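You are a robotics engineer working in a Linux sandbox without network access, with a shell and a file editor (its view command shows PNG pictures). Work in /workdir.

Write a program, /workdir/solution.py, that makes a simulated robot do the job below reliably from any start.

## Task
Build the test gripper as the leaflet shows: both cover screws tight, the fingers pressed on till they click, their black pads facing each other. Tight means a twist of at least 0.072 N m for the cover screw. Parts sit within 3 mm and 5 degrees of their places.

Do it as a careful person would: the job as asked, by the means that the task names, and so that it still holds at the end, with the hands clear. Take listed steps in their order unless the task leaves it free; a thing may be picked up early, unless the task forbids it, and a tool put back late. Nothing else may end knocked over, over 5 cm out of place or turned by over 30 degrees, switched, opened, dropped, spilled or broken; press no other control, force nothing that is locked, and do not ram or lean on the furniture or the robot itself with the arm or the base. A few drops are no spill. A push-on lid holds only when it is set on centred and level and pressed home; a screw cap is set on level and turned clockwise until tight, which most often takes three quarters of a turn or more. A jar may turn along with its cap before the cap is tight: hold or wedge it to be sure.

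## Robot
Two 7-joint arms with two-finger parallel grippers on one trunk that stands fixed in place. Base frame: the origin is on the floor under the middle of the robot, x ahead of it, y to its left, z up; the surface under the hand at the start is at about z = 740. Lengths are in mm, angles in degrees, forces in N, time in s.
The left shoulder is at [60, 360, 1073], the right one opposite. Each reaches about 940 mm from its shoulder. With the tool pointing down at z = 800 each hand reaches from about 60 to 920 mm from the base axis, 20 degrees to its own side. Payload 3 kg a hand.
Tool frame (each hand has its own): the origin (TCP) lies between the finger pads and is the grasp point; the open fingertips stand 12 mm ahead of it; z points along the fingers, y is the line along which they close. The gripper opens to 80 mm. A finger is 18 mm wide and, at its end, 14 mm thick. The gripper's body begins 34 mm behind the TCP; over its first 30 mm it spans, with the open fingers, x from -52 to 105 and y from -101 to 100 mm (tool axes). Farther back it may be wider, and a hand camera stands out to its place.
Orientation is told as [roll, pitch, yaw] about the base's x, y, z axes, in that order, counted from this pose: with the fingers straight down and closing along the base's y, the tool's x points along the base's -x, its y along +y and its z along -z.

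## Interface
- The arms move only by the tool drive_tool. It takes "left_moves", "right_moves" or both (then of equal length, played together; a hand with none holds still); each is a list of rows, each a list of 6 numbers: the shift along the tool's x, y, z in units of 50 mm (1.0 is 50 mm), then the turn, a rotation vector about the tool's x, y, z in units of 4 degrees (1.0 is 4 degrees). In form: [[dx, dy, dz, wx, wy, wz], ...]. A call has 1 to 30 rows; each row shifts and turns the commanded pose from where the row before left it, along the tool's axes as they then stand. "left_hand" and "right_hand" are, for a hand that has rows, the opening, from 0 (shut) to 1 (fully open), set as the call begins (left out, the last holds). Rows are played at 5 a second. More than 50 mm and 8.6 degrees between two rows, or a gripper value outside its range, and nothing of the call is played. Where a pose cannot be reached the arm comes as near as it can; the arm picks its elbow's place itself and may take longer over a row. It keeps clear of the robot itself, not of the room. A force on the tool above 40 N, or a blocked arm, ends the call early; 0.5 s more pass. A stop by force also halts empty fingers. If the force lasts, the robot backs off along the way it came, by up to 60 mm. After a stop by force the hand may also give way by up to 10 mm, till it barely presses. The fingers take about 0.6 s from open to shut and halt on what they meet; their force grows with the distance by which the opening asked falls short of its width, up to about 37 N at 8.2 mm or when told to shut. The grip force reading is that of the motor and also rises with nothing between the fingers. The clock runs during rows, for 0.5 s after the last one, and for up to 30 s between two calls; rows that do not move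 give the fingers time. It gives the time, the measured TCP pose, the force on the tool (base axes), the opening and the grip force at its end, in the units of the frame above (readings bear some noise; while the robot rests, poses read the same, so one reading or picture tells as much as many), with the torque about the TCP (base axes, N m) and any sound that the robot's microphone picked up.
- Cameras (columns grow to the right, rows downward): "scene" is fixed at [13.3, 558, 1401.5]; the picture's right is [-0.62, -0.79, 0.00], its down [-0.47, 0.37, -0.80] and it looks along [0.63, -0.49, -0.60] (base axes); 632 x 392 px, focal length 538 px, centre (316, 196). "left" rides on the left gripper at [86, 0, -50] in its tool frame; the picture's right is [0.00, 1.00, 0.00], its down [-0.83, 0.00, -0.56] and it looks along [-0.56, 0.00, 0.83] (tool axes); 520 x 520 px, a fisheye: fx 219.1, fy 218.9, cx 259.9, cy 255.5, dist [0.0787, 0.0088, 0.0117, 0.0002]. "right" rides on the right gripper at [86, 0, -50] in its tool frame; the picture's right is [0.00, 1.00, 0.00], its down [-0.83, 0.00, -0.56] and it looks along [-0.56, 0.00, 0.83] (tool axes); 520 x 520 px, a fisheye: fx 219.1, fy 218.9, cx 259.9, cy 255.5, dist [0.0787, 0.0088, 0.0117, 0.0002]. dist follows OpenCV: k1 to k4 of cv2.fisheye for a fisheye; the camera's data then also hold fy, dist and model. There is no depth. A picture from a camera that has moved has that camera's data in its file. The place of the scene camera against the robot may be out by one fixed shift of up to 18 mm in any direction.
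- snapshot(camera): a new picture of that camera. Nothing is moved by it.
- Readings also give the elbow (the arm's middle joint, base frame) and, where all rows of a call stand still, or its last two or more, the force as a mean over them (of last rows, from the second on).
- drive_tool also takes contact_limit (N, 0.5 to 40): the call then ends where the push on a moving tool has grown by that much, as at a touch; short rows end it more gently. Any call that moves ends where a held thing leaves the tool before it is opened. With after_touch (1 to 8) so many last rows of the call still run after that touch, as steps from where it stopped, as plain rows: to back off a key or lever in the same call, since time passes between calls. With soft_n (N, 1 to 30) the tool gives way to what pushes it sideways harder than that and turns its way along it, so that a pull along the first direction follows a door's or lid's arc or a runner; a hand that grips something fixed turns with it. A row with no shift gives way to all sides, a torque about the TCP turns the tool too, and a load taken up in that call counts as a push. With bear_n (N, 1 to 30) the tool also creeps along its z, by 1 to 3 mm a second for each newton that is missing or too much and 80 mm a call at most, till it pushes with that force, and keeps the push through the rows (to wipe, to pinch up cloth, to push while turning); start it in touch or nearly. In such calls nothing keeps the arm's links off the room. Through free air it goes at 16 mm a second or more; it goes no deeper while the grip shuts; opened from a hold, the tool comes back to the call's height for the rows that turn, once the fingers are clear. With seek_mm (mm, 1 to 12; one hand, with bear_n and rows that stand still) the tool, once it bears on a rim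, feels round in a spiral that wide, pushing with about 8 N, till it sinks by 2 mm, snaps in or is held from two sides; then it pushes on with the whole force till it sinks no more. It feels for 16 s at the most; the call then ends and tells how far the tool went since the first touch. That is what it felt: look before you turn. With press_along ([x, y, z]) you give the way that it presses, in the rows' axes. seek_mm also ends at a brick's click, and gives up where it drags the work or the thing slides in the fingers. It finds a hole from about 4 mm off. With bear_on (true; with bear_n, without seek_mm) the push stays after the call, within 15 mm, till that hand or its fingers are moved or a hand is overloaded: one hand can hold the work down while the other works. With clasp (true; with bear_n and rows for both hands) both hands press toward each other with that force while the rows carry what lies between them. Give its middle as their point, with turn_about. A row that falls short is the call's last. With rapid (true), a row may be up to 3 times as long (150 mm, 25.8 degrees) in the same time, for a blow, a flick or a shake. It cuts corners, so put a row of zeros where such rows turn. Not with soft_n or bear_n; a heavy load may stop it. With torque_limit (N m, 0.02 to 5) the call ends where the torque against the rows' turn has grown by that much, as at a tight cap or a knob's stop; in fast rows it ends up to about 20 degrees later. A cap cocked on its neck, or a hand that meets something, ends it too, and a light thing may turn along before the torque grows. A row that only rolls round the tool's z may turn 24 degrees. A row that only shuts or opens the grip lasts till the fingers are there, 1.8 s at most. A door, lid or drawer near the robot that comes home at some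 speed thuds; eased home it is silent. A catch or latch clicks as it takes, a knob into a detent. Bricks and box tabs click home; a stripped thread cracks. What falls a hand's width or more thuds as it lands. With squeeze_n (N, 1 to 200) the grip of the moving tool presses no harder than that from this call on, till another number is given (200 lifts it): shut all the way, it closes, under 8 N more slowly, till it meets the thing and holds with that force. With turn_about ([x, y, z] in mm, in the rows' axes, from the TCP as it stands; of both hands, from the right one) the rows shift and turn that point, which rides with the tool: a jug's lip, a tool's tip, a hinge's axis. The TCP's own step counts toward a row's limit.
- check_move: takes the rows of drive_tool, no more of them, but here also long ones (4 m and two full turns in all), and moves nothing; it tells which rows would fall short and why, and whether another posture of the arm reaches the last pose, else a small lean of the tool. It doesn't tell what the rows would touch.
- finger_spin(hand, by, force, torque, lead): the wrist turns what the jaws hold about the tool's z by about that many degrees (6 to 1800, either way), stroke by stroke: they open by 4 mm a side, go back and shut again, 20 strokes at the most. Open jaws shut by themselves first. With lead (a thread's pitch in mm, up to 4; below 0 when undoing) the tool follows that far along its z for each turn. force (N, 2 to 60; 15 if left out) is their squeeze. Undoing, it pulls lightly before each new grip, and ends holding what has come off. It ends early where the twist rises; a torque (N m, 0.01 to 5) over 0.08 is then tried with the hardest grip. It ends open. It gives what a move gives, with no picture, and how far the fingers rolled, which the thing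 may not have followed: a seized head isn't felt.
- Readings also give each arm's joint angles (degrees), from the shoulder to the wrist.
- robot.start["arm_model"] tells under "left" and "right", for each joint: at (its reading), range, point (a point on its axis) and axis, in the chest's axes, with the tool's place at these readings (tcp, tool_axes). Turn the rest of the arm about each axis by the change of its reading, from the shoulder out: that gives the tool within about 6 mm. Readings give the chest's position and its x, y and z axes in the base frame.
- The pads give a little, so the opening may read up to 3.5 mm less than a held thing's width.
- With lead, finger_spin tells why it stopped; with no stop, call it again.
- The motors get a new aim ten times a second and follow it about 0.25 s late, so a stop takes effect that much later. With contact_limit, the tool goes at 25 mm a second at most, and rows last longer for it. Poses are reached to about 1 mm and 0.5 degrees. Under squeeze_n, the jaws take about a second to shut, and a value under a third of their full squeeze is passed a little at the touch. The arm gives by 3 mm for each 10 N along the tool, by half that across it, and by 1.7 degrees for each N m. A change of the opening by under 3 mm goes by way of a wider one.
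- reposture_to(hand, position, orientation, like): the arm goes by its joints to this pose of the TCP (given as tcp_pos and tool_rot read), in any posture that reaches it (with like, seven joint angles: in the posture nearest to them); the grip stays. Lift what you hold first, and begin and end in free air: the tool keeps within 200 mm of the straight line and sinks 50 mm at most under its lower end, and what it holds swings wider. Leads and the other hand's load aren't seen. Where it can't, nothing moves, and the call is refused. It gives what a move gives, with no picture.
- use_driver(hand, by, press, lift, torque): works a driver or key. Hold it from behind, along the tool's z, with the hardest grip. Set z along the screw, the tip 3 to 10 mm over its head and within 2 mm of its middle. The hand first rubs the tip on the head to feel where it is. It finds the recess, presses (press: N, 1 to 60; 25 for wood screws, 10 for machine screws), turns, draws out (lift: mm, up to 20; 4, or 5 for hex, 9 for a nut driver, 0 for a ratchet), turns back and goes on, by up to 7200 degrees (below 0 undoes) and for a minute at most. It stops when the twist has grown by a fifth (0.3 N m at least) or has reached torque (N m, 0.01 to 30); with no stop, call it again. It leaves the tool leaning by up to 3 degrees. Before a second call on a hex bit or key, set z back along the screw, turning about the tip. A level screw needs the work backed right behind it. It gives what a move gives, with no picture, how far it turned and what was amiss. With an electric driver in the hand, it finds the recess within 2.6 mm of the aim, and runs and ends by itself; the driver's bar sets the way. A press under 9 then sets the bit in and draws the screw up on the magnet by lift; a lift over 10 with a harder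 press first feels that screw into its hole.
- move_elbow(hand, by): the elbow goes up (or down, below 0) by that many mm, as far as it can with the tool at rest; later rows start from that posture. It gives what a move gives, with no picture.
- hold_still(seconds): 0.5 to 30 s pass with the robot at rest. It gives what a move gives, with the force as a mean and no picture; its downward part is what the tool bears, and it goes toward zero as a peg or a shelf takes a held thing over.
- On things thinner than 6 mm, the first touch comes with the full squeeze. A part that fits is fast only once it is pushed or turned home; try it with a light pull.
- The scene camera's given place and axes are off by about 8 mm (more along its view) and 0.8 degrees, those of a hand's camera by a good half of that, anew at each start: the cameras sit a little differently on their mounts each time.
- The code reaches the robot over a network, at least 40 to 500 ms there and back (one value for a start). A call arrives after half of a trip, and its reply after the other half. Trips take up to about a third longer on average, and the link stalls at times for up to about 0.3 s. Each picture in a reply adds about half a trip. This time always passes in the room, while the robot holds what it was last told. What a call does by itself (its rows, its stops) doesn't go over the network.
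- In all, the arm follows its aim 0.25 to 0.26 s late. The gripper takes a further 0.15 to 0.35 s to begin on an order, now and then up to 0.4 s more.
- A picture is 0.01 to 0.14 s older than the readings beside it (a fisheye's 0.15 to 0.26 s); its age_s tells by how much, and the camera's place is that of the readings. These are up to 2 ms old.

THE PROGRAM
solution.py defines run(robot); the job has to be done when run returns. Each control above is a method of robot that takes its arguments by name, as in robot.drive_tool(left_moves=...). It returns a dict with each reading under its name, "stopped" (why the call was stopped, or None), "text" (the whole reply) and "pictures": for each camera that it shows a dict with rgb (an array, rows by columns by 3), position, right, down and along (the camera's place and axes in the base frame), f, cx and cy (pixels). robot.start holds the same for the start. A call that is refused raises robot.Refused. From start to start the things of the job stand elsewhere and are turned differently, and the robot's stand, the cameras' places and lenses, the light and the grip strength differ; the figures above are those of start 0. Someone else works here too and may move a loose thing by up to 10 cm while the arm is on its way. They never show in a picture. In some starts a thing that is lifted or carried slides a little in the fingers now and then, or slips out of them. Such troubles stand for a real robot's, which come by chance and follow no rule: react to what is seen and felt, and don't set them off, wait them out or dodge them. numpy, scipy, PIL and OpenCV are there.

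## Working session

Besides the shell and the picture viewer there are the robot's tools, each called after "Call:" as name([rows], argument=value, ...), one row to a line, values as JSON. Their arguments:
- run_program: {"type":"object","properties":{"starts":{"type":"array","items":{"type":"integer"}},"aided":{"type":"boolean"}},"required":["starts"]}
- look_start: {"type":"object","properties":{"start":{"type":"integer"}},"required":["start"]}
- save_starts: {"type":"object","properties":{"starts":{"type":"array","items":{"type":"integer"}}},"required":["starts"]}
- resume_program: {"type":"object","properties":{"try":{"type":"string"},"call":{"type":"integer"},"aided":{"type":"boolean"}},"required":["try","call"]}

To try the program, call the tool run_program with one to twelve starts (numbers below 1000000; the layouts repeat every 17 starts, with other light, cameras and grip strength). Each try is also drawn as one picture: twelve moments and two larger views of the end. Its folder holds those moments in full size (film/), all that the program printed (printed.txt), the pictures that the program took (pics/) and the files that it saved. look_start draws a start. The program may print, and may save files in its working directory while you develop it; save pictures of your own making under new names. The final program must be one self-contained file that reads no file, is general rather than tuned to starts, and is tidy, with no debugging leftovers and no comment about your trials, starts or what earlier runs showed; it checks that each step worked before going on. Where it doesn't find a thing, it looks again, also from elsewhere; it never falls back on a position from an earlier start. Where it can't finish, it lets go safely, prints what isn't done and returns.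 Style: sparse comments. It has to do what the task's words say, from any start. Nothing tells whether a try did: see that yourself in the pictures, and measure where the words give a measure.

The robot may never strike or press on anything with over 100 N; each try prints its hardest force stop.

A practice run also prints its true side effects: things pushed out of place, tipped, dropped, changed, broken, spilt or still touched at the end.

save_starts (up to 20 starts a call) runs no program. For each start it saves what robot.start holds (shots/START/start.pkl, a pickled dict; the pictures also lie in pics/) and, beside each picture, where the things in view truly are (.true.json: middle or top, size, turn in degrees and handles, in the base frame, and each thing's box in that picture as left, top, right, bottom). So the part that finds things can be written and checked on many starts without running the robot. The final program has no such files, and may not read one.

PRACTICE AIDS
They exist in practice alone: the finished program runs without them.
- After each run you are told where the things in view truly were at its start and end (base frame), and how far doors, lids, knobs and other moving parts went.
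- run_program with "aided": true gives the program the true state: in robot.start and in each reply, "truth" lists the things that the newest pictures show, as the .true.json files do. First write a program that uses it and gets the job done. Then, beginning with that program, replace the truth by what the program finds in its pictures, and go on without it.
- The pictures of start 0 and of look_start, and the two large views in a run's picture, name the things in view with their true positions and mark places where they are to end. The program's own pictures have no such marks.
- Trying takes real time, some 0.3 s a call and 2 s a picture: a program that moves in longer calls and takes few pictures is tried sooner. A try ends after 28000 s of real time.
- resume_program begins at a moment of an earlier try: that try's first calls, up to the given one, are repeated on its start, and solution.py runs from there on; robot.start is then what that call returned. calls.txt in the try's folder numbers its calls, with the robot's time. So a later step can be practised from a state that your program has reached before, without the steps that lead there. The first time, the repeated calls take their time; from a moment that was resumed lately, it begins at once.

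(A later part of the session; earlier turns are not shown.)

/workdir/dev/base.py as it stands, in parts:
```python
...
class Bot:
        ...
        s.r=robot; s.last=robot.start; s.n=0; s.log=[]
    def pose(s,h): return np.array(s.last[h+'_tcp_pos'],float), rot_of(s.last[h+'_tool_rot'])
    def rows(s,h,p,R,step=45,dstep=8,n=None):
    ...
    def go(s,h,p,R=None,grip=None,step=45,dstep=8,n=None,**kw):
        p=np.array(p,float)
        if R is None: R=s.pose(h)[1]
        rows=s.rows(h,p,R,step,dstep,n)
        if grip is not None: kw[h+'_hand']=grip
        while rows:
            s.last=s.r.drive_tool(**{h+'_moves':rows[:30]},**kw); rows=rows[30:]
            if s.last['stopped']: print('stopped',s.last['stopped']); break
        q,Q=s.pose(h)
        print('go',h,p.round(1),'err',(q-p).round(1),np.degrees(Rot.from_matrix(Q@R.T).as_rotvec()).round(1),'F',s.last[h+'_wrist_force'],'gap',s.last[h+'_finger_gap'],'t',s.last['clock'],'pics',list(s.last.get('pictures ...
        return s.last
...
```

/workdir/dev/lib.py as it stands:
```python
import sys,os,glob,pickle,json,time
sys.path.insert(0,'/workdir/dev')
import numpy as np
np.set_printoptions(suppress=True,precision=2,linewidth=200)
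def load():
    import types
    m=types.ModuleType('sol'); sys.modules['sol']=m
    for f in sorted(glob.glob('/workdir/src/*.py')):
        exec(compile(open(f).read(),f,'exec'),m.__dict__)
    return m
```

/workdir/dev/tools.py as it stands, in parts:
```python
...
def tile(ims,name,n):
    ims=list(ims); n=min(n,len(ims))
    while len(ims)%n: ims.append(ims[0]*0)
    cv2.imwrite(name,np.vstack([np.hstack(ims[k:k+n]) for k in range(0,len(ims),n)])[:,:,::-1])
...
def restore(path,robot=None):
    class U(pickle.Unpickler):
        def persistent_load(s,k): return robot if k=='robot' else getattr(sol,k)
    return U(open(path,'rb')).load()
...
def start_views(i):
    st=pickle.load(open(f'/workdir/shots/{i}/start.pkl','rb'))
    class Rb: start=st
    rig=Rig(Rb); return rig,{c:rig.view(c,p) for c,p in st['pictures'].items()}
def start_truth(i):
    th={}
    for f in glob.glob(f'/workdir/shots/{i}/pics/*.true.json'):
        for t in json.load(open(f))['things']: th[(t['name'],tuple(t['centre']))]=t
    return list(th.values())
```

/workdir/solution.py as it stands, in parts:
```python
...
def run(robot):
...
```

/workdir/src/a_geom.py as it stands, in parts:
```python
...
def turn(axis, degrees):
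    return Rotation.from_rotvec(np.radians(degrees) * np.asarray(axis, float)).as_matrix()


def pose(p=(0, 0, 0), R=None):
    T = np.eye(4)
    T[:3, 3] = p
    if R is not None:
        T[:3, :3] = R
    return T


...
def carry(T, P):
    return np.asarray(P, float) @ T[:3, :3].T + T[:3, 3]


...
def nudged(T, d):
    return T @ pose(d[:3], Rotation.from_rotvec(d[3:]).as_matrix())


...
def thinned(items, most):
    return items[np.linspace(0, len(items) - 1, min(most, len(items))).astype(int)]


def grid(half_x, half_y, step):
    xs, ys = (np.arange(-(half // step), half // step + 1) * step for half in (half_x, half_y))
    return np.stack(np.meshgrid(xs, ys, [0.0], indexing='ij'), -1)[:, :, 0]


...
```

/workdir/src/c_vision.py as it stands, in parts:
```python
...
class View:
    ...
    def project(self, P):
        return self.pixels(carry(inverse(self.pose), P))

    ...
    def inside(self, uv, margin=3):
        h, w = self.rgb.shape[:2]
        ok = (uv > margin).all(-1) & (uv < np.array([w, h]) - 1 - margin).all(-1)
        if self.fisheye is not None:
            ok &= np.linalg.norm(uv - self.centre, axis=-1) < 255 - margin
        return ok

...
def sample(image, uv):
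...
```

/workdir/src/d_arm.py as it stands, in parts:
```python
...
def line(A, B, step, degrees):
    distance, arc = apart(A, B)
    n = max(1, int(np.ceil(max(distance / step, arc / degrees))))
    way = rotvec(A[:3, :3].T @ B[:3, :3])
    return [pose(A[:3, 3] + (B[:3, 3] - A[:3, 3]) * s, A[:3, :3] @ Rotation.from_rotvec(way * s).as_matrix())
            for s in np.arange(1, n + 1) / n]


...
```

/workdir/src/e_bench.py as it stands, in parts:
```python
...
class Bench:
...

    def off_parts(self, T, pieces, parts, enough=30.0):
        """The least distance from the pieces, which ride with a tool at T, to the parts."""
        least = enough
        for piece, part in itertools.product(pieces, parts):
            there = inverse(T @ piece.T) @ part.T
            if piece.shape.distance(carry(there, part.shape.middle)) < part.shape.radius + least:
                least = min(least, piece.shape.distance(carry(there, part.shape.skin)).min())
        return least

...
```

```bash
cd /workdir && sed -i 's/def off_parts(self, T, pieces, parts, enough=30.0)/def off_parts(self, T, pieces, parts, enough=40.0)/' src/e_bench.py && cat > dev/mock.py <<'E'
from tools import *
class Mock:
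    class Refused(Exception): pass
    def __init__(s,i):
        s.start=pickle.load(open(f'/workdir/shots/{i}/start.pkl','rb')); s.state=dict(s.start); s.truth=start_truth(i); s.calls=0
        s.T={h:pose(s.start[h+'_tcp_pos'],DOWN) for h in HANDS}
    def reply(s,dt):
        s.calls+=1; s.state=dict(s.state,clock=s.state['clock']+dt,stopped=None,text='',truth=s.truth)
        for h,T in s.T.items():
            s.state[h+'_tcp_pos']=T[:3,3].tolist(); s.state[h+'_tool_rot']=Rotation.from_matrix(T[:3,:3]@DOWN).as_euler('xyz',degrees=True).tolist()
        return s.state
    def drive_tool(s,**k):
        for h in HANDS:
            rows=k.get(h+'_moves')
            if rows:
                n=len(rows); assert n<=30
                for r in np.array(rows):
                    assert np.linalg.norm(r[:3])<=1.0001 and (np.linalg.norm(r[3:])*4<=8.6 or np.abs(r[:5]).max()<1e-6),r
                    s.T[h]=nudged(s.T[h],np.r_[r[:3]*50,np.radians(r[3:]*4)])
                if h+'_hand' in k: s.state[h+'_finger_gap']=80*k[h+'_hand']
        return s.reply(.2*n+.7)
    def hold_still(s,seconds): return s.reply(seconds+.2)
    def snapshot(s,camera): return s.reply(.3)
E
mkdir -p /tmp/mock && cd /tmp/mock && cat > /tmp/t.py <<'E'
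import sys; sys.path.insert(0,'/workdir/dev'); sys.path.insert(0,'/workdir')
from mock import *
import solution
for i in (0,4,13): solution.run(Mock(i))
E
python /tmp/t.py; cat /workdir/runs/021_start0/calls.txt; ls -la --time-style=full-iso /workdir/runs/021_start*/data.pkl
```

```text
survey 31.3 1.1473541259765625 ['scene', 'right', 'left']
done 116.00000000000004 2.234518051147461 10
survey 32.300000000000004 1.1491003036499023 ['scene', 'right', 'left']
done 109.80000000000003 2.136305570602417 9
survey 31.100000000000005 1.1317613124847412 ['scene', 'right', 'left']
done 116.80000000000004 2.162055015563965 10
1 3.8 s drive_tool
2 6.4 s drive_tool
-rw-r--r-- 1 agent agent 2368916 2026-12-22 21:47:58.291459161 +0000 /workdir/runs/021_start0/data.pkl
-rw-r--r-- 1 agent agent 2368916 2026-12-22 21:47:58.844653898 +0000 /workdir/runs/021_start1/data.pkl
-rw-r--r-- 1 agent agent 2368916 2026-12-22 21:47:58.077973633 +0000 /workdir/runs/021_start2/data.pkl
-rw-r--r-- 1 agent agent 2368916 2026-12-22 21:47:59.027586837 +0000 /workdir/runs/021_start4/data.pkl
```

```bash
cd /workdir; (for i in $(seq 60); do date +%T; free -m | sed -n 2p; ps aux --sort=-rss | head -4 | cut -c1-150; sleep 15; done > /tmp/mem.log 2>&1 &)
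```

```text
(no output)
```

Call:
run_program(starts=[0,1,2,3,4,5,6,7,8], aided=true)

```text
start 0: the program ran to its end; ended at 133 s after 87 calls; force stops 0; side effects: none; picture: runs/022_start0/film.png
truly, at the start (base frame, mm): gripper body middle [655.0, -81.0, 776.0], turned -180.0 degrees; pinion middle [698.0, 45.0, 755.0], turned -175.0 degrees; red cover middle [640.0, -230.0, 761.0], turned -90.0 degrees; jaw rack middle [477.0, 299.0, 763.0], turned -156.0 degrees; jaw rack middle [641.0, 134.0, 767.0], turned -160.0 degrees; gripper finger middle [634.0, 67.0, 783.0], turned -148.0 degrees; cover screw middle [430.0, -98.0, 759.0], turned 1.0 degrees; gripper finger middle [645.0, 314.0, 773.0], turned -7.0 degrees; cover screw middle [536.0, 55.0, 759.0], turned -106.0 degrees; kit screwdriver middle [470.0, -200.0, 765.0], turned -90.0 degrees; gripper kit board middle [545.0, -30.0, 749.0], turned -90.0 degrees; leaflet middle [884.0, -83.0, 873.0], turned -83.0 degrees
truly, at the end (base frame, mm): gripper body middle [655.0, -81.0, 776.0], turned -180.0 degrees; pinion middle [698.0, 45.0, 755.0], turned -175.0 degrees; red cover middle [640.0, -230.0, 761.0], turned -90.0 degrees; jaw rack middle [477.0, 299.0, 763.0], turned -156.0 degrees; jaw rack middle [641.0, 134.0, 767.0], turned -160.0 degrees; gripper finger middle [634.0, 67.0, 783.0], turned -148.0 degrees; cover screw middle [430.0, -98.0, 759.0], turned 1.0 degrees; gripper finger middle [645.0, 314.0, 773.0], turned -7.0 degrees; cover screw middle [536.0, 55.0, 759.0], turned -106.0 degrees; kit screwdriver middle [470.0, -200.0, 765.0], turned -90.0 degrees; leaflet middle [884.0, -83.0, 873.0], turned -83.0 degrees; gripper kit board middle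 [545.0, -30.0, 749.0], turned -90.0 degrees
survey 36.5 37.48809623718262 []
done 132.2 117.33388566970825 10

start 1: the program ran to its end; ended at 141 s after 87 calls; force stops 0; side effects: none; picture: runs/022_start1/film.png
truly, at the start (base frame, mm): gripper body middle [595.0, -126.0, 776.0], turned -89.0 degrees; pinion middle [522.0, -39.0, 755.0], turned 32.0 degrees; red cover middle [649.0, -325.0, 761.0], turned -89.0 degrees; jaw rack middle [461.0, 164.0, 767.0], turned 31.0 degrees; jaw rack middle [442.0, -138.0, 767.0], turned 21.0 degrees; gripper finger middle [612.0, 54.0, 783.0], turned 160.0 degrees; cover screw middle [722.0, -229.0, 743.0], turned 60.0 degrees; gripper finger middle [723.0, 2.0, 773.0], turned -80.0 degrees; cover screw middle [688.0, -87.0, 759.0], turned 125.0 degrees; kit screwdriver middle [479.0, -299.0, 765.0], turned -89.0 degrees; gripper kit board middle [550.0, -127.0, 749.0], turned -89.0 degrees
truly, at the end (base frame, mm): gripper body middle [595.0, -126.0, 776.0], turned -89.0 degrees; pinion middle [522.0, -39.0, 755.0], turned 32.0 degrees; red cover middle [649.0, -325.0, 761.0], turned -89.0 degrees; jaw rack middle [461.0, 164.0, 767.0], turned 31.0 degrees; jaw rack middle [442.0, -138.0, 767.0], turned 21.0 degrees; gripper finger middle [612.0, 54.0, 783.0], turned 160.0 degrees; cover screw middle [722.0, -229.0, 743.0], turned 60.0 degrees; gripper finger middle [723.0, 2.0, 773.0], turned -80.0 degrees; cover screw middle [688.0, -87.0, 759.0], turned 125.0 degrees; kit screwdriver middle [479.0, -299.0, 765.0], turned -89.0 degrees; gripper kit board middle [550.0, -127.0, 749.0], turned -89.0 degrees
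survey 38.0 38.68704438209534 []
done 140.9 120.23970055580139 10

start 2: the program ran to its end; ended at 133 s after 87 calls; force stops 0; side effects: none; picture: runs/022_start2/film.png
truly, at the start (base frame, mm): gripper body middle [560.0, -131.0, 776.0], turned 121.0 degrees; pinion middle [500.0, 165.0, 749.0], turned 3.0 degrees; red cover middle [648.0, -353.0, 761.0], turned -89.0 degrees; jaw rack middle [606.0, 127.0, 767.0], turned -29.0 degrees; jaw rack middle [723.0, -158.0, 762.0], turned 112.0 degrees; gripper finger middle [633.0, -1.0, 783.0], turned 137.0 degrees; cover screw middle [534.0, -287.0, 759.0], turned 48.0 degrees; gripper finger middle [754.0, 70.0, 751.0], turned -92.0 degrees; kit screwdriver middle [478.0, -326.0, 765.0], turned -89.0 degrees; gripper kit board middle [550.0, -155.0, 749.0], turned -89.0 degrees; leaflet middle [897.0, -33.0, 873.0], turned -86.0 degrees
truly, at the end (base frame, mm): gripper body middle [560.0, -131.0, 776.0], turned 121.0 degrees; pinion middle [500.0, 165.0, 749.0], turned 3.0 degrees; red cover middle [648.0, -353.0, 761.0], turned -89.0 degrees; jaw rack middle [606.0, 127.0, 767.0], turned -29.0 degrees; jaw rack middle [723.0, -158.0, 762.0], turned 112.0 degrees; gripper finger middle [633.0, -1.0, 783.0], turned 137.0 degrees; cover screw middle [534.0, -287.0, 759.0], turned 48.0 degrees; gripper finger middle [754.0, 70.0, 751.0], turned -92.0 degrees; cover screw middle [663.0, -97.0, 759.0], turned 15.0 degrees; kit screwdriver middle [478.0, -326.0, 765.0], turned -89.0 degrees; gripper kit board middle [550.0, -155.0, 749.0], turned -89.0 degrees; leaflet middle [897.0, -33.0, 873.0], turned -86.0 degrees
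survey 36.6 39.620394229888916 []
done 132.7 114.98879337310791 10

start 3: the program ran to its end; ended at 132 s after 87 calls; force stops 0; side effects: none; picture: runs/022_start3/film.png
truly, at the start (base frame, mm): gripper body middle [581.0, -82.0, 776.0], turned -179.0 degrees; pinion middle [417.0, -7.0, 755.0], turned 103.0 degrees; red cover middle [627.0, -304.0, 761.0], turned -90.0 degrees; jaw rack middle [674.0, 124.0, 767.0], turned 103.0 degrees; jaw rack middle [743.0, -36.0, 757.0], turned 72.0 degrees; gripper finger middle [380.0, 81.0, 783.0], turned 12.0 degrees; cover screw middle [384.0, -16.0, 759.0], turned 46.0 degrees; gripper finger middle [438.0, 194.0, 783.0], turned -129.0 degrees; cover screw middle [413.0, -87.0, 759.0], turned -17.0 degrees; kit screwdriver middle [457.0, -274.0, 765.0], turned -90.0 degrees; gripper kit board middle [531.0, -104.0, 749.0], turned -90.0 degrees
truly, at the end (base frame, mm): gripper body middle [581.0, -82.0, 776.0], turned -179.0 degrees; pinion middle [417.0, -7.0, 755.0], turned 103.0 degrees; red cover middle [627.0, -304.0, 761.0], turned -90.0 degrees; jaw rack middle [674.0, 124.0, 767.0], turned 103.0 degrees; jaw rack middle [743.0, -36.0, 757.0], turned 72.0 degrees; gripper finger middle [380.0, 81.0, 783.0], turned 12.0 degrees; cover screw middle [384.0, -16.0, 759.0], turned 46.0 degrees; gripper finger middle [438.0, 194.0, 783.0], turned -129.0 degrees; cover screw middle [413.0, -87.0, 759.0], turned -17.0 degrees; kit screwdriver middle [457.0, -274.0, 765.0], turned -90.0 degrees; gripper kit board middle [531.0, -104.0, 749.0], turned -90.0 degrees; leaflet middle [918.0, -5.0, 873.0], turned -91.0 degrees
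survey 36.3 35.92114734649658 []
done 131.5 107.12629866600037 10

start 4: the program ran to its end; ended at 124 s after 87 calls; force stops 0; side effects: none; picture: runs/022_start4/film.png
truly, at the start (base frame, mm): gripper body middle [756.0, -113.0, 776.0], turned -90.0 degrees; pinion middle [686.0, -21.0, 755.0], turned -105.0 degrees; red cover middle [808.0, -312.0, 761.0], turned -90.0 degrees; jaw rack middle [650.0, -115.0, 767.0], turned -42.0 degrees; jaw rack middle [765.0, 2.0, 767.0], turned 105.0 degrees; gripper finger middle [863.0, 45.0, 783.0], turned 0.0 degrees; cover screw middle [794.0, -206.0, 759.0], turned 95.0 degrees; gripper finger middle [559.0, 38.0, 783.0], turned -37.0 degrees; kit screwdriver middle [637.0, -284.0, 765.0], turned -90.0 degrees
truly, at the end (base frame, mm): gripper body middle [756.0, -113.0, 776.0], turned -90.0 degrees; pinion middle [686.0, -21.0, 755.0], turned -105.0 degrees; red cover middle [808.0, -312.0, 761.0], turned -90.0 degrees; jaw rack middle [650.0, -115.0, 767.0], turned -42.0 degrees; jaw rack middle [765.0, 2.0, 767.0], turned 105.0 degrees; gripper finger middle [863.0, 45.0, 783.0], turned 0.0 degrees; cover screw middle [794.0, -206.0, 759.0], turned 95.0 degrees; gripper finger middle [559.0, 38.0, 783.0], turned -37.0 degrees; cover screw middle [830.0, -86.0, 759.0], turned -71.0 degrees; kit screwdriver middle [637.0, -284.0, 765.0], turned -90.0 degrees; leaflet middle [1003.0, -169.0, 873.0], turned -92.0 degrees; gripper kit board middle [711.0, -113.0, 749.0], turned -90.0 degrees
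survey 34.4 43.1575493812561 []
done 124.0 125.25465822219849 10

start 5: the program ran to its end; ended at 130 s after 87 calls; force stops 0; side effects: none; picture: runs/022_start5/film.png
truly, at the start (base frame, mm): gripper body middle [644.0, -150.0, 776.0], turned -22.0 degrees; pinion middle [527.0, 116.0, 755.0], turned -10.0 degrees; red cover middle [675.0, -304.0, 761.0], turned -91.0 degrees; jaw rack middle [530.0, -25.0, 767.0], turned 30.0 degrees; jaw rack middle [684.0, 182.0, 767.0], turned -33.0 degrees; gripper finger middle [457.0, 18.0, 783.0], turned -127.0 degrees; gripper finger middle [578.0, 256.0, 773.0], turned 137.0 degrees; kit screwdriver middle [505.0, -272.0, 765.0], turned -91.0 degrees; gripper kit board middle [582.0, -103.0, 749.0], turned -91.0 degrees
truly, at the end (base frame, mm): gripper body middle [644.0, -150.0, 776.0], turned -22.0 degrees; pinion middle [527.0, 116.0, 755.0], turned -10.0 degrees; red cover middle [675.0, -304.0, 761.0], turned -91.0 degrees; jaw rack middle [530.0, -25.0, 767.0], turned 30.0 degrees; jaw rack middle [684.0, 182.0, 767.0], turned -33.0 degrees; gripper finger middle [457.0, 18.0, 783.0], turned -127.0 degrees; cover screw middle [746.0, -142.0, 749.0], turned 23.0 degrees; gripper finger middle [578.0, 256.0, 773.0], turned 137.0 degrees; cover screw middle [740.0, -95.0, 759.0], turned 150.0 degrees; kit screwdriver middle [505.0, -272.0, 765.0], turned -91.0 degrees; gripper kit board middle [582.0, -103.0, 749.0], turned -91.0 degrees; leaflet middle [947.0, -116.0, 873.0], turned -99.0 degrees
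survey 36.5 38.40754532814026 []
done 129.6 114.3072919845581 10

start 6: the program ran to its end; ended at 127 s after 87 calls; force stops 0; side effects: none; picture: runs/022_start6/film.png
truly, at the start (base frame, mm): gripper body middle [692.0, -37.0, 776.0], turned -88.0 degrees; pinion middle [495.0, 58.0, 755.0], turned -28.0 degrees; red cover middle [750.0, -234.0, 761.0], turned -88.0 degrees; jaw rack middle [579.0, 96.0, 767.0], turned -112.0 degrees; jaw rack middle [842.0, -94.0, 759.0], turned 59.0 degrees; gripper finger middle [578.0, -55.0, 783.0], turned 129.0 degrees; gripper finger middle [793.0, 201.0, 783.0], turned 64.0 degrees; kit screwdriver middle [579.0, -211.0, 765.0], turned -88.0 degrees; gripper kit board middle [647.0, -38.0, 749.0], turned -88.0 degrees; leaflet middle [989.0, -9.0, 873.0], turned -89.0 degrees
truly, at the end (base frame, mm): gripper body middle [692.0, -37.0, 776.0], turned -88.0 degrees; pinion middle [495.0, 58.0, 755.0], turned -28.0 degrees; red cover middle [750.0, -234.0, 761.0], turned -88.0 degrees; jaw rack middle [579.0, 96.0, 767.0], turned -112.0 degrees; jaw rack middle [842.0, -94.0, 759.0], turned 59.0 degrees; gripper finger middle [578.0, -55.0, 783.0], turned 129.0 degrees; cover screw middle [783.0, -58.0, 759.0], turned -137.0 degrees; gripper finger middle [793.0, 201.0, 783.0], turned 64.0 degrees; cover screw middle [720.0, -142.0, 759.0], turned -65.0 degrees; kit screwdriver middle [579.0, -211.0, 765.0], turned -88.0 degrees; gripper kit board middle [647.0, -38.0, 749.0], turned -88.0 degrees; leaflet middle [989.0, -9.0, 873.0], turned -89.0 degrees
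survey 36.1 41.78988170623779 []
done 126.7 126.05726933479309 10

start 7: the program ran to its end; ended at 135 s after 87 calls; force stops 0; side effects: none; picture: runs/022_start7/film.png
truly, at the start (base frame, mm): gripper body middle [471.0, -71.0, 776.0], turned 6.0 degrees; pinion middle [608.0, 41.0, 755.0], turned 25.0 degrees; red cover middle [590.0, -280.0, 761.0], turned -90.0 degrees; jaw rack middle [392.0, 44.0, 767.0], turned 116.0 degrees; jaw rack middle [499.0, 257.0, 757.0], turned -22.0 degrees; gripper finger middle [582.0, 210.0, 783.0], turned -12.0 degrees; cover screw middle [371.0, -139.0, 759.0], turned -132.0 degrees; gripper finger middle [672.0, 150.0, 773.0], turned 172.0 degrees; cover screw middle [606.0, -119.0, 759.0], turned 145.0 degrees; kit screwdriver middle [420.0, -250.0, 765.0], turned -90.0 degrees; gripper kit board middle [495.0, -80.0, 749.0], turned -90.0 degrees; leaflet middle [850.0, -81.0, 873.0], turned -88.0 degrees
truly, at the end (base frame, mm): gripper body middle [471.0, -71.0, 776.0], turned 6.0 degrees; pinion middle [608.0, 41.0, 755.0], turned 25.0 degrees; red cover middle [590.0, -280.0, 761.0], turned -90.0 degrees; jaw rack middle [392.0, 44.0, 767.0], turned 116.0 degrees; jaw rack middle [499.0, 257.0, 757.0], turned -22.0 degrees; gripper finger middle [582.0, 210.0, 783.0], turned -12.0 degrees; cover screw middle [371.0, -139.0, 759.0], turned -132.0 degrees; gripper finger middle [672.0, 150.0, 773.0], turned 172.0 degrees; cover screw middle [606.0, -119.0, 759.0], turned 145.0 degrees; kit screwdriver middle [420.0, -250.0, 765.0], turned -90.0 degrees; gripper kit board middle [495.0, -80.0, 749.0], turned -90.0 degrees; leaflet middle [850.0, -81.0, 873.0], turned -88.0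 degrees
survey 36.8 42.738399028778076 []
done 134.2 125.6557846069336 10

start 8: the program ran to its end; ended at 122 s after 87 calls; force stops 0; side effects: none; picture: runs/022_start8/film.png
truly, at the start (base frame, mm): gripper body middle [534.0, -10.0, 776.0], turned -90.0 degrees; pinion middle [443.0, -85.0, 755.0], turned -120.0 degrees; red cover middle [640.0, -280.0, 761.0], turned -90.0 degrees; jaw rack middle [696.0, 186.0, 767.0], turned -45.0 degrees; jaw rack middle [543.0, 117.0, 767.0], turned 160.0 degrees; gripper finger middle [369.0, 121.0, 773.0], turned 28.0 degrees; gripper finger middle [395.0, 64.0, 783.0], turned 37.0 degrees; kit screwdriver middle [470.0, -250.0, 765.0], turned -90.0 degrees; gripper kit board middle [545.0, -80.0, 749.0], turned -90.0 degrees
truly, at the end (base frame, mm): gripper body middle [534.0, -10.0, 776.0], turned -90.0 degrees; pinion middle [443.0, -85.0, 755.0], turned -120.0 degrees; red cover middle [640.0, -280.0, 761.0], turned -90.0 degrees; jaw rack middle [696.0, 186.0, 767.0], turned -45.0 degrees; jaw rack middle [543.0, 117.0, 767.0], turned 160.0 degrees; gripper finger middle [369.0, 121.0, 773.0], turned 28.0 degrees; gripper finger middle [395.0, 64.0, 783.0], turned 37.0 degrees; cover screw middle [668.0, -84.0, 759.0], turned 89.0 degrees; leaflet middle [887.0, 10.0, 873.0], turned -82.0 degrees; gripper kit board middle [545.0, -80.0, 749.0], turned -90.0 degrees; kit screwdriver middle [470.0, -250.0, 765.0], turned -90.0 degrees
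survey 32.5 40.02442145347595 []
done 121.5 124.75059413909912 10
```

```bash
tail -30 /tmp/mem.log
```

```text
21:51:02
Mem:            3987         937        2962          13         307        3050
USER       PID %CPU %MEM    VSZ   RSS TTY      STAT START   TIME COMMAND
21:51:17
Mem:            3987         982        2914          13         310        3004
USER       PID %CPU %MEM    VSZ   RSS TTY      STAT START   TIME COMMAND
21:51:32
Mem:            3987         814        2972          13         421        3172
USER       PID %CPU %MEM    VSZ   RSS TTY      STAT START   TIME COMMAND
21:51:47
Mem:            3987         549        3158          13         502        3437
USER       PID %CPU %MEM    VSZ   RSS TTY      STAT START   TIME COMMAND
root         1  0.1  0.5  75540 21304 ?        S<Ll 18:14   0:25 /process_api --firecracker-init --addr 0.0.0.0:2024 --max-ws-buffer-size 32768 --bloc
21:52:02
Mem:            3987         389        3263          13         558        3597
USER       PID %CPU %MEM    VSZ   RSS TTY      STAT START   TIME COMMAND
root         1  0.2  0.4  71556 18416 ?        S<Ll 18:14   0:26 /process_api --firecracker-init --addr 0.0.0.0:2024 --max-ws-buffer-size 32768 --bloc
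```

Call:
run_program(starts=[9,10,11,12,13,14,15,16], aided=true)

```text
start 9: the program ran to its end; ended at 129 s after 87 calls; force stops 0; side effects: none; picture: runs/023_start9/film.png
truly, at the start (base frame, mm): gripper body middle [630.0, -73.0, 776.0], turned 65.0 degrees; pinion middle [388.0, 117.0, 755.0], turned 132.0 degrees; red cover middle [583.0, -248.0, 761.0], turned -89.0 degrees; jaw rack middle [396.0, -7.0, 767.0], turned -135.0 degrees; jaw rack middle [584.0, 78.0, 767.0], turned 138.0 degrees; gripper finger middle [511.0, 300.0, 773.0], turned 132.0 degrees; cover screw middle [665.0, -248.0, 749.0], turned 80.0 degrees; gripper finger middle [577.0, 309.0, 751.0], turned 60.0 degrees; cover screw middle [364.0, -83.0, 759.0], turned 148.0 degrees; kit screwdriver middle [413.0, -220.0, 765.0], turned -89.0 degrees; gripper kit board middle [486.0, -49.0, 749.0], turned -89.0 degrees; leaflet middle [852.0, 43.0, 873.0], turned -90.0 degrees
truly, at the end (base frame, mm): gripper body middle [630.0, -73.0, 776.0], turned 65.0 degrees; pinion middle [388.0, 117.0, 755.0], turned 132.0 degrees; red cover middle [583.0, -248.0, 761.0], turned -89.0 degrees; jaw rack middle [396.0, -7.0, 767.0], turned -135.0 degrees; jaw rack middle [584.0, 78.0, 767.0], turned 138.0 degrees; gripper finger middle [511.0, 300.0, 773.0], turned 132.0 degrees; cover screw middle [665.0, -248.0, 749.0], turned 80.0 degrees; gripper finger middle [577.0, 309.0, 751.0], turned 60.0 degrees; cover screw middle [364.0, -83.0, 759.0], turned 148.0 degrees; kit screwdriver middle [413.0, -220.0, 765.0], turned -89.0 degrees; gripper kit board middle [486.0, -49.0, 749.0], turned -89.0 degrees; leaflet middle [852.0, 43.0, 873.0], turned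 -90.0 degrees
survey 35.5 44.42598104476929 []
done 128.9 155.82858037948608 10

start 10: the program ran to its end; ended at 142 s after 87 calls; force stops 0; side effects: none; picture: runs/023_start10/film.png
truly, at the start (base frame, mm): gripper body middle [797.0, -43.0, 776.0], turned 124.0 degrees; pinion middle [836.0, 66.0, 745.0], turned -159.0 degrees; red cover middle [740.0, -230.0, 761.0], turned -90.0 degrees; jaw rack middle [690.0, 240.0, 767.0], turned 12.0 degrees; jaw rack middle [606.0, 59.0, 767.0], turned 141.0 degrees; gripper finger middle [519.0, 164.0, 783.0], turned 125.0 degrees; cover screw middle [704.0, -48.0, 759.0], turned -18.0 degrees; gripper finger middle [753.0, 265.0, 783.0], turned 19.0 degrees; cover screw middle [674.0, 96.0, 759.0], turned 93.0 degrees; kit screwdriver middle [570.0, -200.0, 765.0], turned -90.0 degrees; gripper kit board middle [645.0, -30.0, 749.0], turned -90.0 degrees
truly, at the end (base frame, mm): gripper body middle [797.0, -43.0, 776.0], turned 124.0 degrees; pinion middle [836.0, 66.0, 745.0], turned -159.0 degrees; red cover middle [740.0, -230.0, 761.0], turned -90.0 degrees; jaw rack middle [690.0, 240.0, 767.0], turned 12.0 degrees; jaw rack middle [606.0, 59.0, 767.0], turned 141.0 degrees; gripper finger middle [519.0, 164.0, 783.0], turned 125.0 degrees; cover screw middle [704.0, -48.0, 759.0], turned -18.0 degrees; gripper finger middle [753.0, 265.0, 783.0], turned 19.0 degrees; cover screw middle [674.0, 96.0, 759.0], turned 93.0 degrees; gripper kit board middle [645.0, -30.0, 749.0], turned -90.0 degrees; leaflet middle [1006.0, -57.0, 873.0], turned -85.0 degrees; kit screwdriver middle [570.0, -200.0, 765.0], turned -90.0 degrees
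survey 39.2 36.91541886329651 []
done 141.7 154.54672241210938 10

start 11: the program ran to its end; ended at 127 s after 87 calls; force stops 0; side effects: none; picture: runs/023_start11/film.png
truly, at the start (base frame, mm): gripper body middle [507.0, 86.0, 776.0], turned -103.0 degrees; pinion middle [578.0, -97.0, 755.0], turned -65.0 degrees; red cover middle [701.0, -266.0, 761.0], turned -91.0 degrees; jaw rack middle [715.0, 262.0, 764.0], turned 65.0 degrees; jaw rack middle [769.0, -41.0, 767.0], turned -40.0 degrees; gripper finger middle [766.0, 30.0, 783.0], turned 179.0 degrees; gripper finger middle [606.0, 234.0, 783.0], turned 73.0 degrees; cover screw middle [590.0, 11.0, 759.0], turned -36.0 degrees; kit screwdriver middle [532.0, -234.0, 765.0], turned -91.0 degrees; gripper kit board middle [609.0, -65.0, 749.0], turned -91.0 degrees
truly, at the end (base frame, mm): gripper body middle [507.0, 86.0, 776.0], turned -103.0 degrees; pinion middle [578.0, -97.0, 755.0], turned -65.0 degrees; red cover middle [701.0, -266.0, 761.0], turned -91.0 degrees; jaw rack middle [715.0, 262.0, 764.0], turned 65.0 degrees; jaw rack middle [769.0, -41.0, 767.0], turned -40.0 degrees; gripper finger middle [766.0, 30.0, 783.0], turned 179.0 degrees; cover screw middle [757.0, -112.0, 759.0], turned 176.0 degrees; gripper finger middle [606.0, 234.0, 783.0], turned 73.0 degrees; cover screw middle [590.0, 11.0, 759.0], turned -36.0 degrees; kit screwdriver middle [532.0, -234.0, 765.0], turned -91.0 degrees; gripper kit board middle [609.0, -65.0, 749.0], turned -91.0 degrees; leaflet middle [938.0, -13.0, 873.0], turned -91.0 degrees
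survey 34.7 43.720662117004395 []
done 126.5 152.7502293586731 10

start 12: the program ran to its end; ended at 139 s after 87 calls; force stops 0; side effects: none; picture: runs/023_start12/film.png
truly, at the start (base frame, mm): gripper body middle [460.0, -13.0, 776.0], turned -168.0 degrees; pinion middle [461.0, 123.0, 755.0], turned -35.0 degrees; red cover middle [674.0, -249.0, 761.0], turned -91.0 degrees; jaw rack middle [652.0, 288.0, 762.0], turned -96.0 degrees; jaw rack middle [448.0, 211.0, 767.0], turned -60.0 degrees; gripper finger middle [736.0, 187.0, 783.0], turned 9.0 degrees; cover screw middle [667.0, -148.0, 759.0], turned -42.0 degrees; gripper finger middle [591.0, 254.0, 783.0], turned -9.0 degrees; cover screw middle [563.0, -266.0, 759.0], turned -65.0 degrees; kit screwdriver middle [505.0, -215.0, 765.0], turned -91.0 degrees; gripper kit board middle [583.0, -47.0, 749.0], turned -91.0 degrees; leaflet middle [918.0, -120.0, 873.0], turned -90.0 degrees
truly, at the end (base frame, mm): gripper body middle [460.0, -13.0, 776.0], turned -168.0 degrees; pinion middle [461.0, 123.0, 755.0], turned -35.0 degrees; red cover middle [674.0, -249.0, 761.0], turned -91.0 degrees; jaw rack middle [652.0, 288.0, 762.0], turned -96.0 degrees; jaw rack middle [448.0, 211.0, 767.0], turned -60.0 degrees; gripper finger middle [736.0, 187.0, 783.0], turned 9.0 degrees; cover screw middle [667.0, -148.0, 759.0], turned -42.0 degrees; gripper finger middle [591.0, 254.0, 783.0], turned -9.0 degrees; cover screw middle [563.0, -266.0, 759.0], turned -65.0 degrees; gripper kit board middle [583.0, -47.0, 749.0], turned -91.0 degrees; kit screwdriver middle [505.0, -215.0, 765.0], turned -91.0 degrees
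survey 38.0 36.293092489242554 []
done 138.6 151.24979400634766 10

start 13: the program ran to its end; ended at 133 s after 87 calls; force stops 0; side effects: none; picture: runs/023_start13/film.png
truly, at the start (base frame, mm): gripper body middle [675.0, -1.0, 772.0], turned 104.0 degrees; pinion middle [655.0, 255.0, 750.0], turned 90.0 degrees; red cover middle [588.0, -222.0, 761.0], turned -89.0 degrees; jaw rack middle [365.0, -13.0, 767.0], turned -87.0 degrees; jaw rack middle [523.0, 95.0, 767.0], turned -86.0 degrees; gripper finger middle [596.0, 333.0, 751.0], turned -12.0 degrees; cover screw middle [556.0, 27.0, 759.0], turned 10.0 degrees; gripper finger middle [374.0, 92.0, 783.0], turned 32.0 degrees; cover screw middle [505.0, -81.0, 759.0], turned 21.0 degrees; kit screwdriver middle [418.0, -195.0, 765.0], turned -89.0 degrees; leaflet middle [859.0, 36.0, 873.0], turned -85.0 degrees; gripper kit board middle [490.0, -23.0, 749.0], turned -89.0 degrees
truly, at the end (base frame, mm): gripper body middle [675.0, -1.0, 772.0], turned 104.0 degrees; pinion middle [655.0, 255.0, 750.0], turned 90.0 degrees; red cover middle [588.0, -222.0, 761.0], turned -89.0 degrees; jaw rack middle [365.0, -13.0, 767.0], turned -87.0 degrees; jaw rack middle [523.0, 95.0, 767.0], turned -86.0 degrees; gripper finger middle [596.0, 333.0, 751.0], turned -12.0 degrees; cover screw middle [556.0, 27.0, 759.0], turned 10.0 degrees; gripper finger middle [374.0, 92.0, 783.0], turned 32.0 degrees; cover screw middle [505.0, -81.0, 759.0], turned 21.0 degrees; kit screwdriver middle [418.0, -195.0, 765.0], turned -89.0 degrees; gripper kit board middle [490.0, -23.0, 749.0], turned -89.0 degrees; leaflet middle [859.0, 36.0, 873.0], turned -85.0 degrees
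survey 36.2 41.84190845489502 []
done 133.1 152.54952669143677 10

start 14: the program ran to its end; ended at 134 s after 87 calls; force stops 0; side effects: none; picture: runs/023_start14/film.png
truly, at the start (base frame, mm): gripper body middle [754.0, -136.0, 774.0], turned 158.0 degrees; pinion middle [509.0, 244.0, 750.0], turned -146.0 degrees; red cover middle [691.0, -277.0, 761.0], turned -91.0 degrees; jaw rack middle [656.0, 161.0, 767.0], turned -17.0 degrees; jaw rack middle [468.0, 20.0, 767.0], turned 81.0 degrees; gripper finger middle [526.0, 54.0, 783.0], turned 115.0 degrees; gripper finger middle [541.0, 159.0, 783.0], turned 167.0 degrees; kit screwdriver middle [521.0, -245.0, 765.0], turned -91.0 degrees; gripper kit board middle [597.0, -76.0, 749.0], turned -91.0 degrees
truly, at the end (base frame, mm): gripper body middle [754.0, -136.0, 774.0], turned 158.0 degrees; pinion middle [509.0, 244.0, 750.0], turned -146.0 degrees; red cover middle [691.0, -277.0, 761.0], turned -91.0 degrees; jaw rack middle [656.0, 161.0, 767.0], turned -17.0 degrees; jaw rack middle [468.0, 20.0, 767.0], turned 81.0 degrees; gripper finger middle [526.0, 54.0, 783.0], turned 115.0 degrees; cover screw middle [764.0, -48.0, 749.0], turned -104.0 degrees; gripper finger middle [541.0, 159.0, 783.0], turned 167.0 degrees; cover screw middle [723.0, -5.0, 759.0], turned -33.0 degrees; kit screwdriver middle [521.0, -245.0, 765.0], turned -91.0 degrees; gripper kit board middle [597.0, -76.0, 749.0], turned -91.0 degrees; leaflet middle [965.0, -105.0, 873.0], turned -86.0 degrees
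survey 37.1 35.9021053314209 []
done 134.0 147.8635733127594 10

start 15: the program ran to its end; ended at 150 s after 87 calls; force stops 0; side effects: none; picture: runs/023_start15/film.png
truly, at the start (base frame, mm): gripper body middle [791.0, -5.0, 776.0], turned -135.0 degrees; pinion middle [676.0, -206.0, 755.0], turned 168.0 degrees; red cover middle [785.0, -236.0, 761.0], turned -88.0 degrees; jaw rack middle [734.0, 125.0, 767.0], turned 5.0 degrees; jaw rack middle [584.0, 87.0, 767.0], turned 85.0 degrees; gripper finger middle [628.0, -11.0, 783.0], turned 64.0 degrees; gripper finger middle [645.0, 207.0, 783.0], turned -136.0 degrees; cover screw middle [626.0, -56.0, 759.0], turned -108.0 degrees; kit screwdriver middle [614.0, -211.0, 765.0], turned -88.0 degrees; gripper kit board middle [684.0, -39.0, 749.0], turned -88.0 degrees
truly, at the end (base frame, mm): gripper body middle [791.0, -5.0, 776.0], turned -135.0 degrees; pinion middle [676.0, -206.0, 755.0], turned 168.0 degrees; red cover middle [785.0, -236.0, 761.0], turned -88.0 degrees; jaw rack middle [734.0, 125.0, 767.0], turned 5.0 degrees; jaw rack middle [584.0, 87.0, 767.0], turned 85.0 degrees; gripper finger middle [628.0, -11.0, 783.0], turned 64.0 degrees; cover screw middle [784.0, -149.0, 759.0], turned -139.0 degrees; gripper finger middle [645.0, 207.0, 783.0], turned -136.0 degrees; cover screw middle [626.0, -56.0, 759.0], turned -108.0 degrees; kit screwdriver middle [614.0, -211.0, 765.0], turned -88.0 degrees; gripper kit board middle [684.0, -39.0, 749.0], turned -88.0 degrees; leaflet middle [1065.0, -73.0, 873.0], turned -94.0 degrees
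survey 42.0 38.683207988739014 []
done 148.8 156.12240529060364 10

start 16: the program ran to its end; ended at 122 s after 87 calls; force stops 0; side effects: none; picture: runs/023_start16/film.png
truly, at the start (base frame, mm): gripper body middle [752.0, -71.0, 774.0], turned -103.0 degrees; pinion middle [778.0, 135.0, 745.0], turned -129.0 degrees; red cover middle [690.0, -230.0, 761.0], turned -90.0 degrees; jaw rack middle [548.0, 58.0, 767.0], turned -44.0 degrees; jaw rack middle [594.0, -152.0, 767.0], turned -39.0 degrees; gripper finger middle [508.0, 125.0, 783.0], turned -57.0 degrees; cover screw middle [445.0, 60.0, 759.0], turned 160.0 degrees; gripper finger middle [715.0, 45.0, 783.0], turned -146.0 degrees; cover screw middle [483.0, -15.0, 759.0], turned 34.0 degrees; gripper kit board middle [595.0, -30.0, 749.0], turned -90.0 degrees; kit screwdriver middle [520.0, -200.0, 765.0], turned -90.0 degrees; leaflet middle [948.0, 45.0, 873.0], turned -95.0 degrees
truly, at the end (base frame, mm): gripper body middle [752.0, -71.0, 774.0], turned -103.0 degrees; pinion middle [778.0, 135.0, 745.0], turned -129.0 degrees; red cover middle [690.0, -230.0, 761.0], turned -90.0 degrees; jaw rack middle [548.0, 58.0, 767.0], turned -44.0 degrees; jaw rack middle [594.0, -152.0, 767.0], turned -39.0 degrees; gripper finger middle [508.0, 125.0, 783.0], turned -57.0 degrees; cover screw middle [445.0, 60.0, 759.0], turned 160.0 degrees; gripper finger middle [715.0, 45.0, 783.0], turned -146.0 degrees; cover screw middle [483.0, -15.0, 759.0], turned 34.0 degrees; kit screwdriver middle [520.0, -200.0, 765.0], turned -90.0 degrees; gripper kit board middle [595.0, -30.0, 749.0], turned -90.0 degrees; leaflet middle [948.0, 45.0, 873.0], turned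 -95.0 degrees
survey 33.5 42.380226612091064 []
done 121.5 144.4393093585968 10
```

```bash
cd /workdir && cat >> dev/tools.py <<'E'
def data(i): return restore(glob.glob(f'/workdir/runs/02[23]_start{i}/data.pkl')[0])
E
cat > /tmp/t.py <<'E'
import sys; sys.path.insert(0,'/workdir/dev')
from tools import *
d=data(2); tile([v.rgb[::-1,::-1] for v in d['survey']],'/tmp/a.png',4)
E
python /tmp/t.py
```

```text
(no output)
```

View /tmp/a.png

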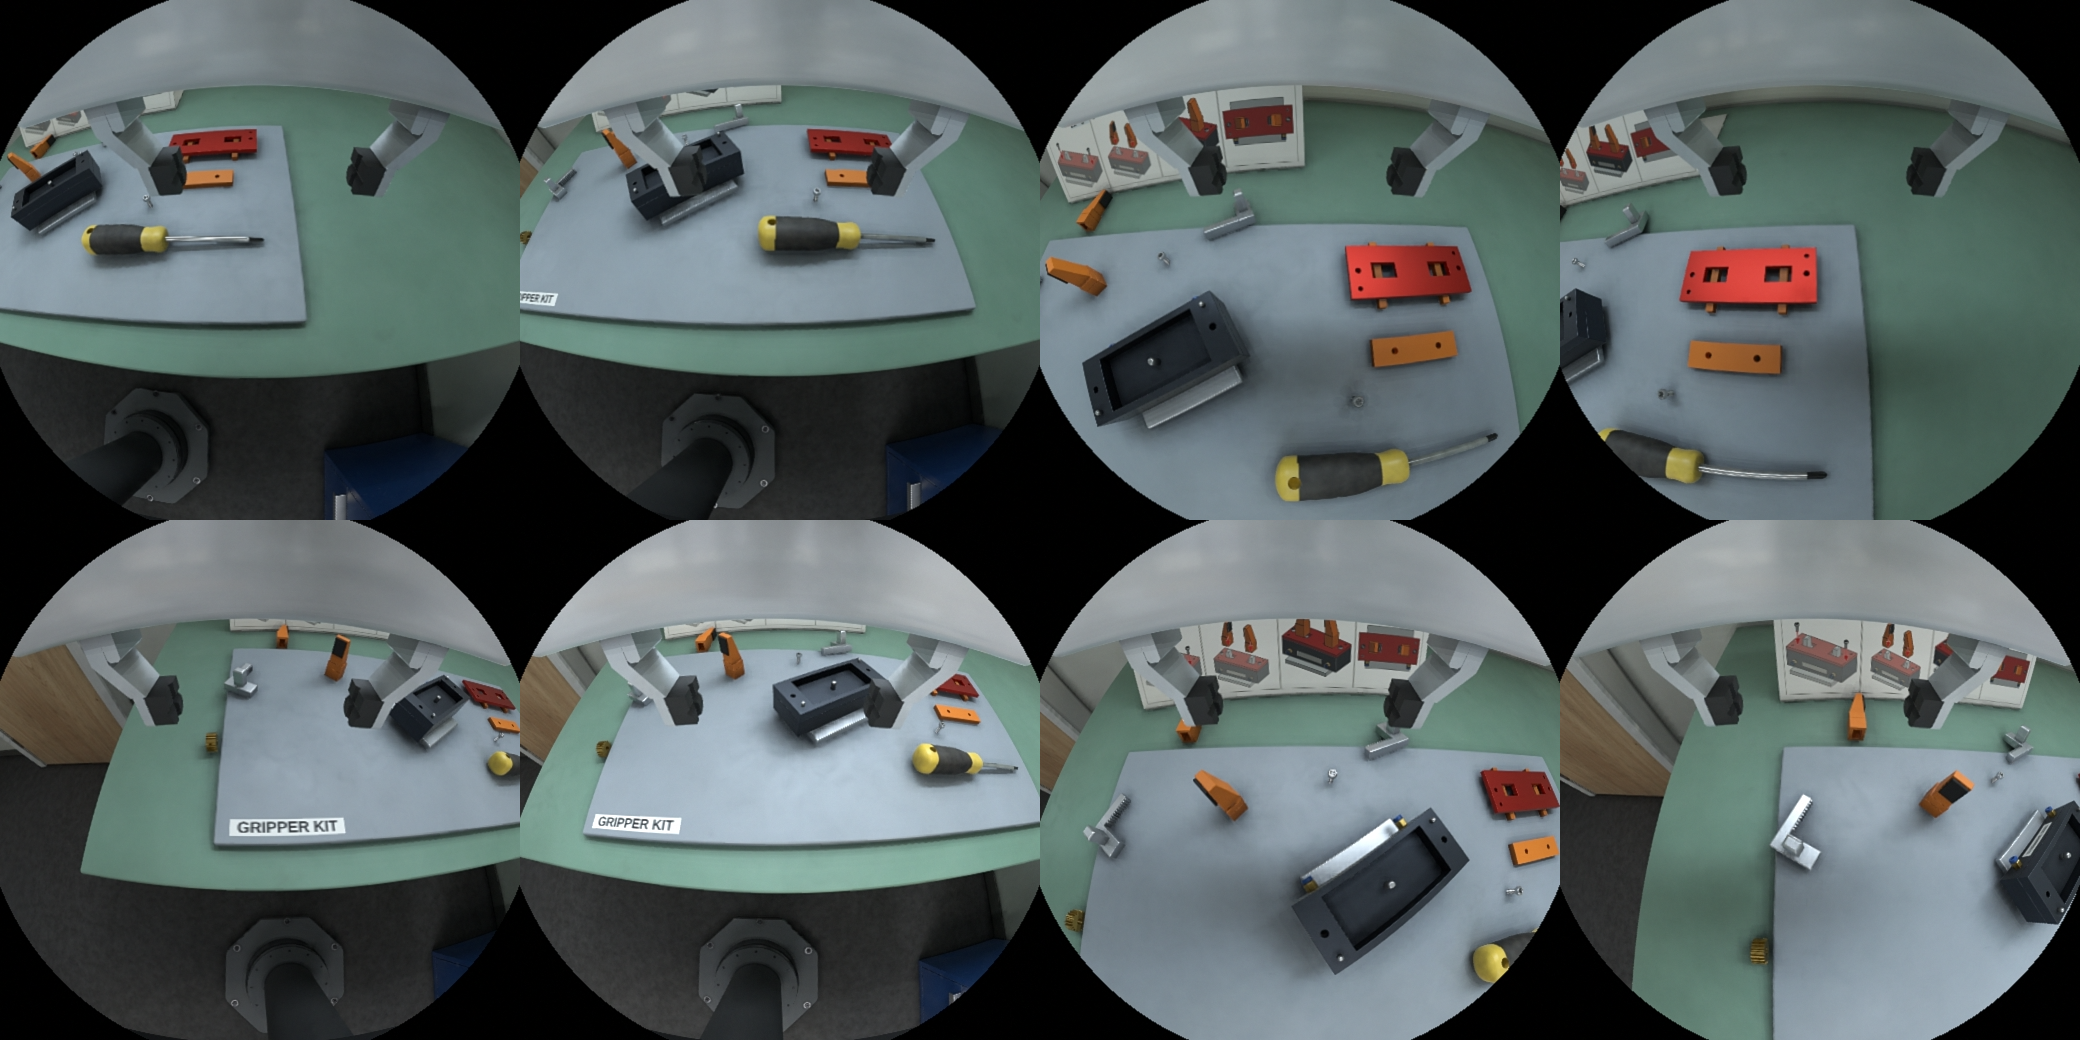

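```bash
cd /workdir && cat >> dev/tools.py <<'E'
KIND={'gripper body':'body','pinion':'pinion','red cover':'cover','jaw rack':'rack','gripper finger':'finger','cover screw':'screw','kit screwdriver':'driver','gripper kit board':'board','leaflet':'leaflet'}
E
cat > /tmp/t.py <<'E'
import sys; sys.path.insert(0,'/workdir/dev')
from tools import *
im=np.full((900,1200,3),255,np.uint8); L={}
col=dict(body=(0,0,0),pinion=(120,110,0),cover=(255,0,0),finger=(255,130,0),driver=(220,220,0),table=(0,180,0),board=(150,150,150),rack=(0,0,255))
for i in range(17):
    d=data(i); bt=[t for t in d['truth'] if 'board' in t['name']][0]; B=pose([*bt['centre'][:2],750],turn(Z,bt['yaw']))
    for v in d['survey']:
        img=cv2.GaussianBlur(v.rgb.astype(np.float32),(0,0),1.)+6
        G=carry(B,grid(290,140,20).reshape(-1,3)); uv=v.project(G); uv=uv[v.inside(uv)&(uv[:,1]<340)]; ref=np.median(sample(img,uv),0)
        pts={'board':thinned(G,8),'table':carry(B,[[x,185,-10] for x in (-200,0,200)]+[[340,0,-10],[-340,0,-10]])}
        for t in d['truth']:
            k=KIND[t['name']]; c=np.array(t['centre'])
            if k in('pinion','finger'): P=c+grid(3,3,3).reshape(-1,3)[::4]
            elif k in('cover','body'): P=c+np.array([[0,0,3],[8,8,3]])
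            elif k=='driver': P=c+turn(Z,t['yaw'])@[-5,0,0]+np.array([[0,0,0],[0,4,0]])
            else: continue
            pts[k]=np.vstack([pts.get(k,np.zeros((0,3))),P])
        for k,P in pts.items():
            uv=v.project(P); ok=v.inside(uv)&(uv[:,1]<310)
            if not ok.any(): continue
            q=np.log(sample(img,uv[ok])/ref); L.setdefault(k,[]).append(np.c_[q[:,0]-q[:,1],q[:,1]-q[:,2],q.mean(1)])
            for a,b,_ in L[k][-1]: cv2.circle(im,(int(300+a*450),int(700-b*450)),2,col[k],-1)
for a in np.arange(-.5,2,.5): cv2.line(im,(int(300+a*450),0),(int(300+a*450),900),(200,200,200)); cv2.line(im,(0,int(700-a*450)),(1200,int(700-a*450)),(200,200,200))
cv2.imwrite('/tmp/a.png',im[:,:,::-1])
for k,l in L.items(): print(k,np.percentile(np.vstack(l),[10,50,90],axis=0).T.round(2).tolist())
E
python /tmp/t.py
```

```text
board [[-0.06, -0.01, 0.63], [-0.02, -0.0, 0.13], [-0.82, 0.0, 0.14]]
driver [[0.1, 0.15, 0.18], [0.51, 0.7, 0.76], [-0.34, -0.01, 0.13]]
table [[-0.21, -0.17, -0.1], [0.11, 0.15, 0.17], [-0.56, -0.2, -0.08]]
body [[-0.1, -0.05, -0.01], [-0.1, -0.06, -0.01], [-1.45, -0.98, -0.52]]
pinion [[0.07, 0.19, 0.26], [0.28, 0.61, 0.73], [-1.16, -0.53, 0.02]]
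cover [[1.03, 1.13, 1.19], [0.13, 0.16, 0.19], [-0.9, -0.47, -0.14]]
finger [[0.18, 0.58, 0.63], [0.12, 0.82, 0.93], [-1.45, -0.64, -0.36]]
```

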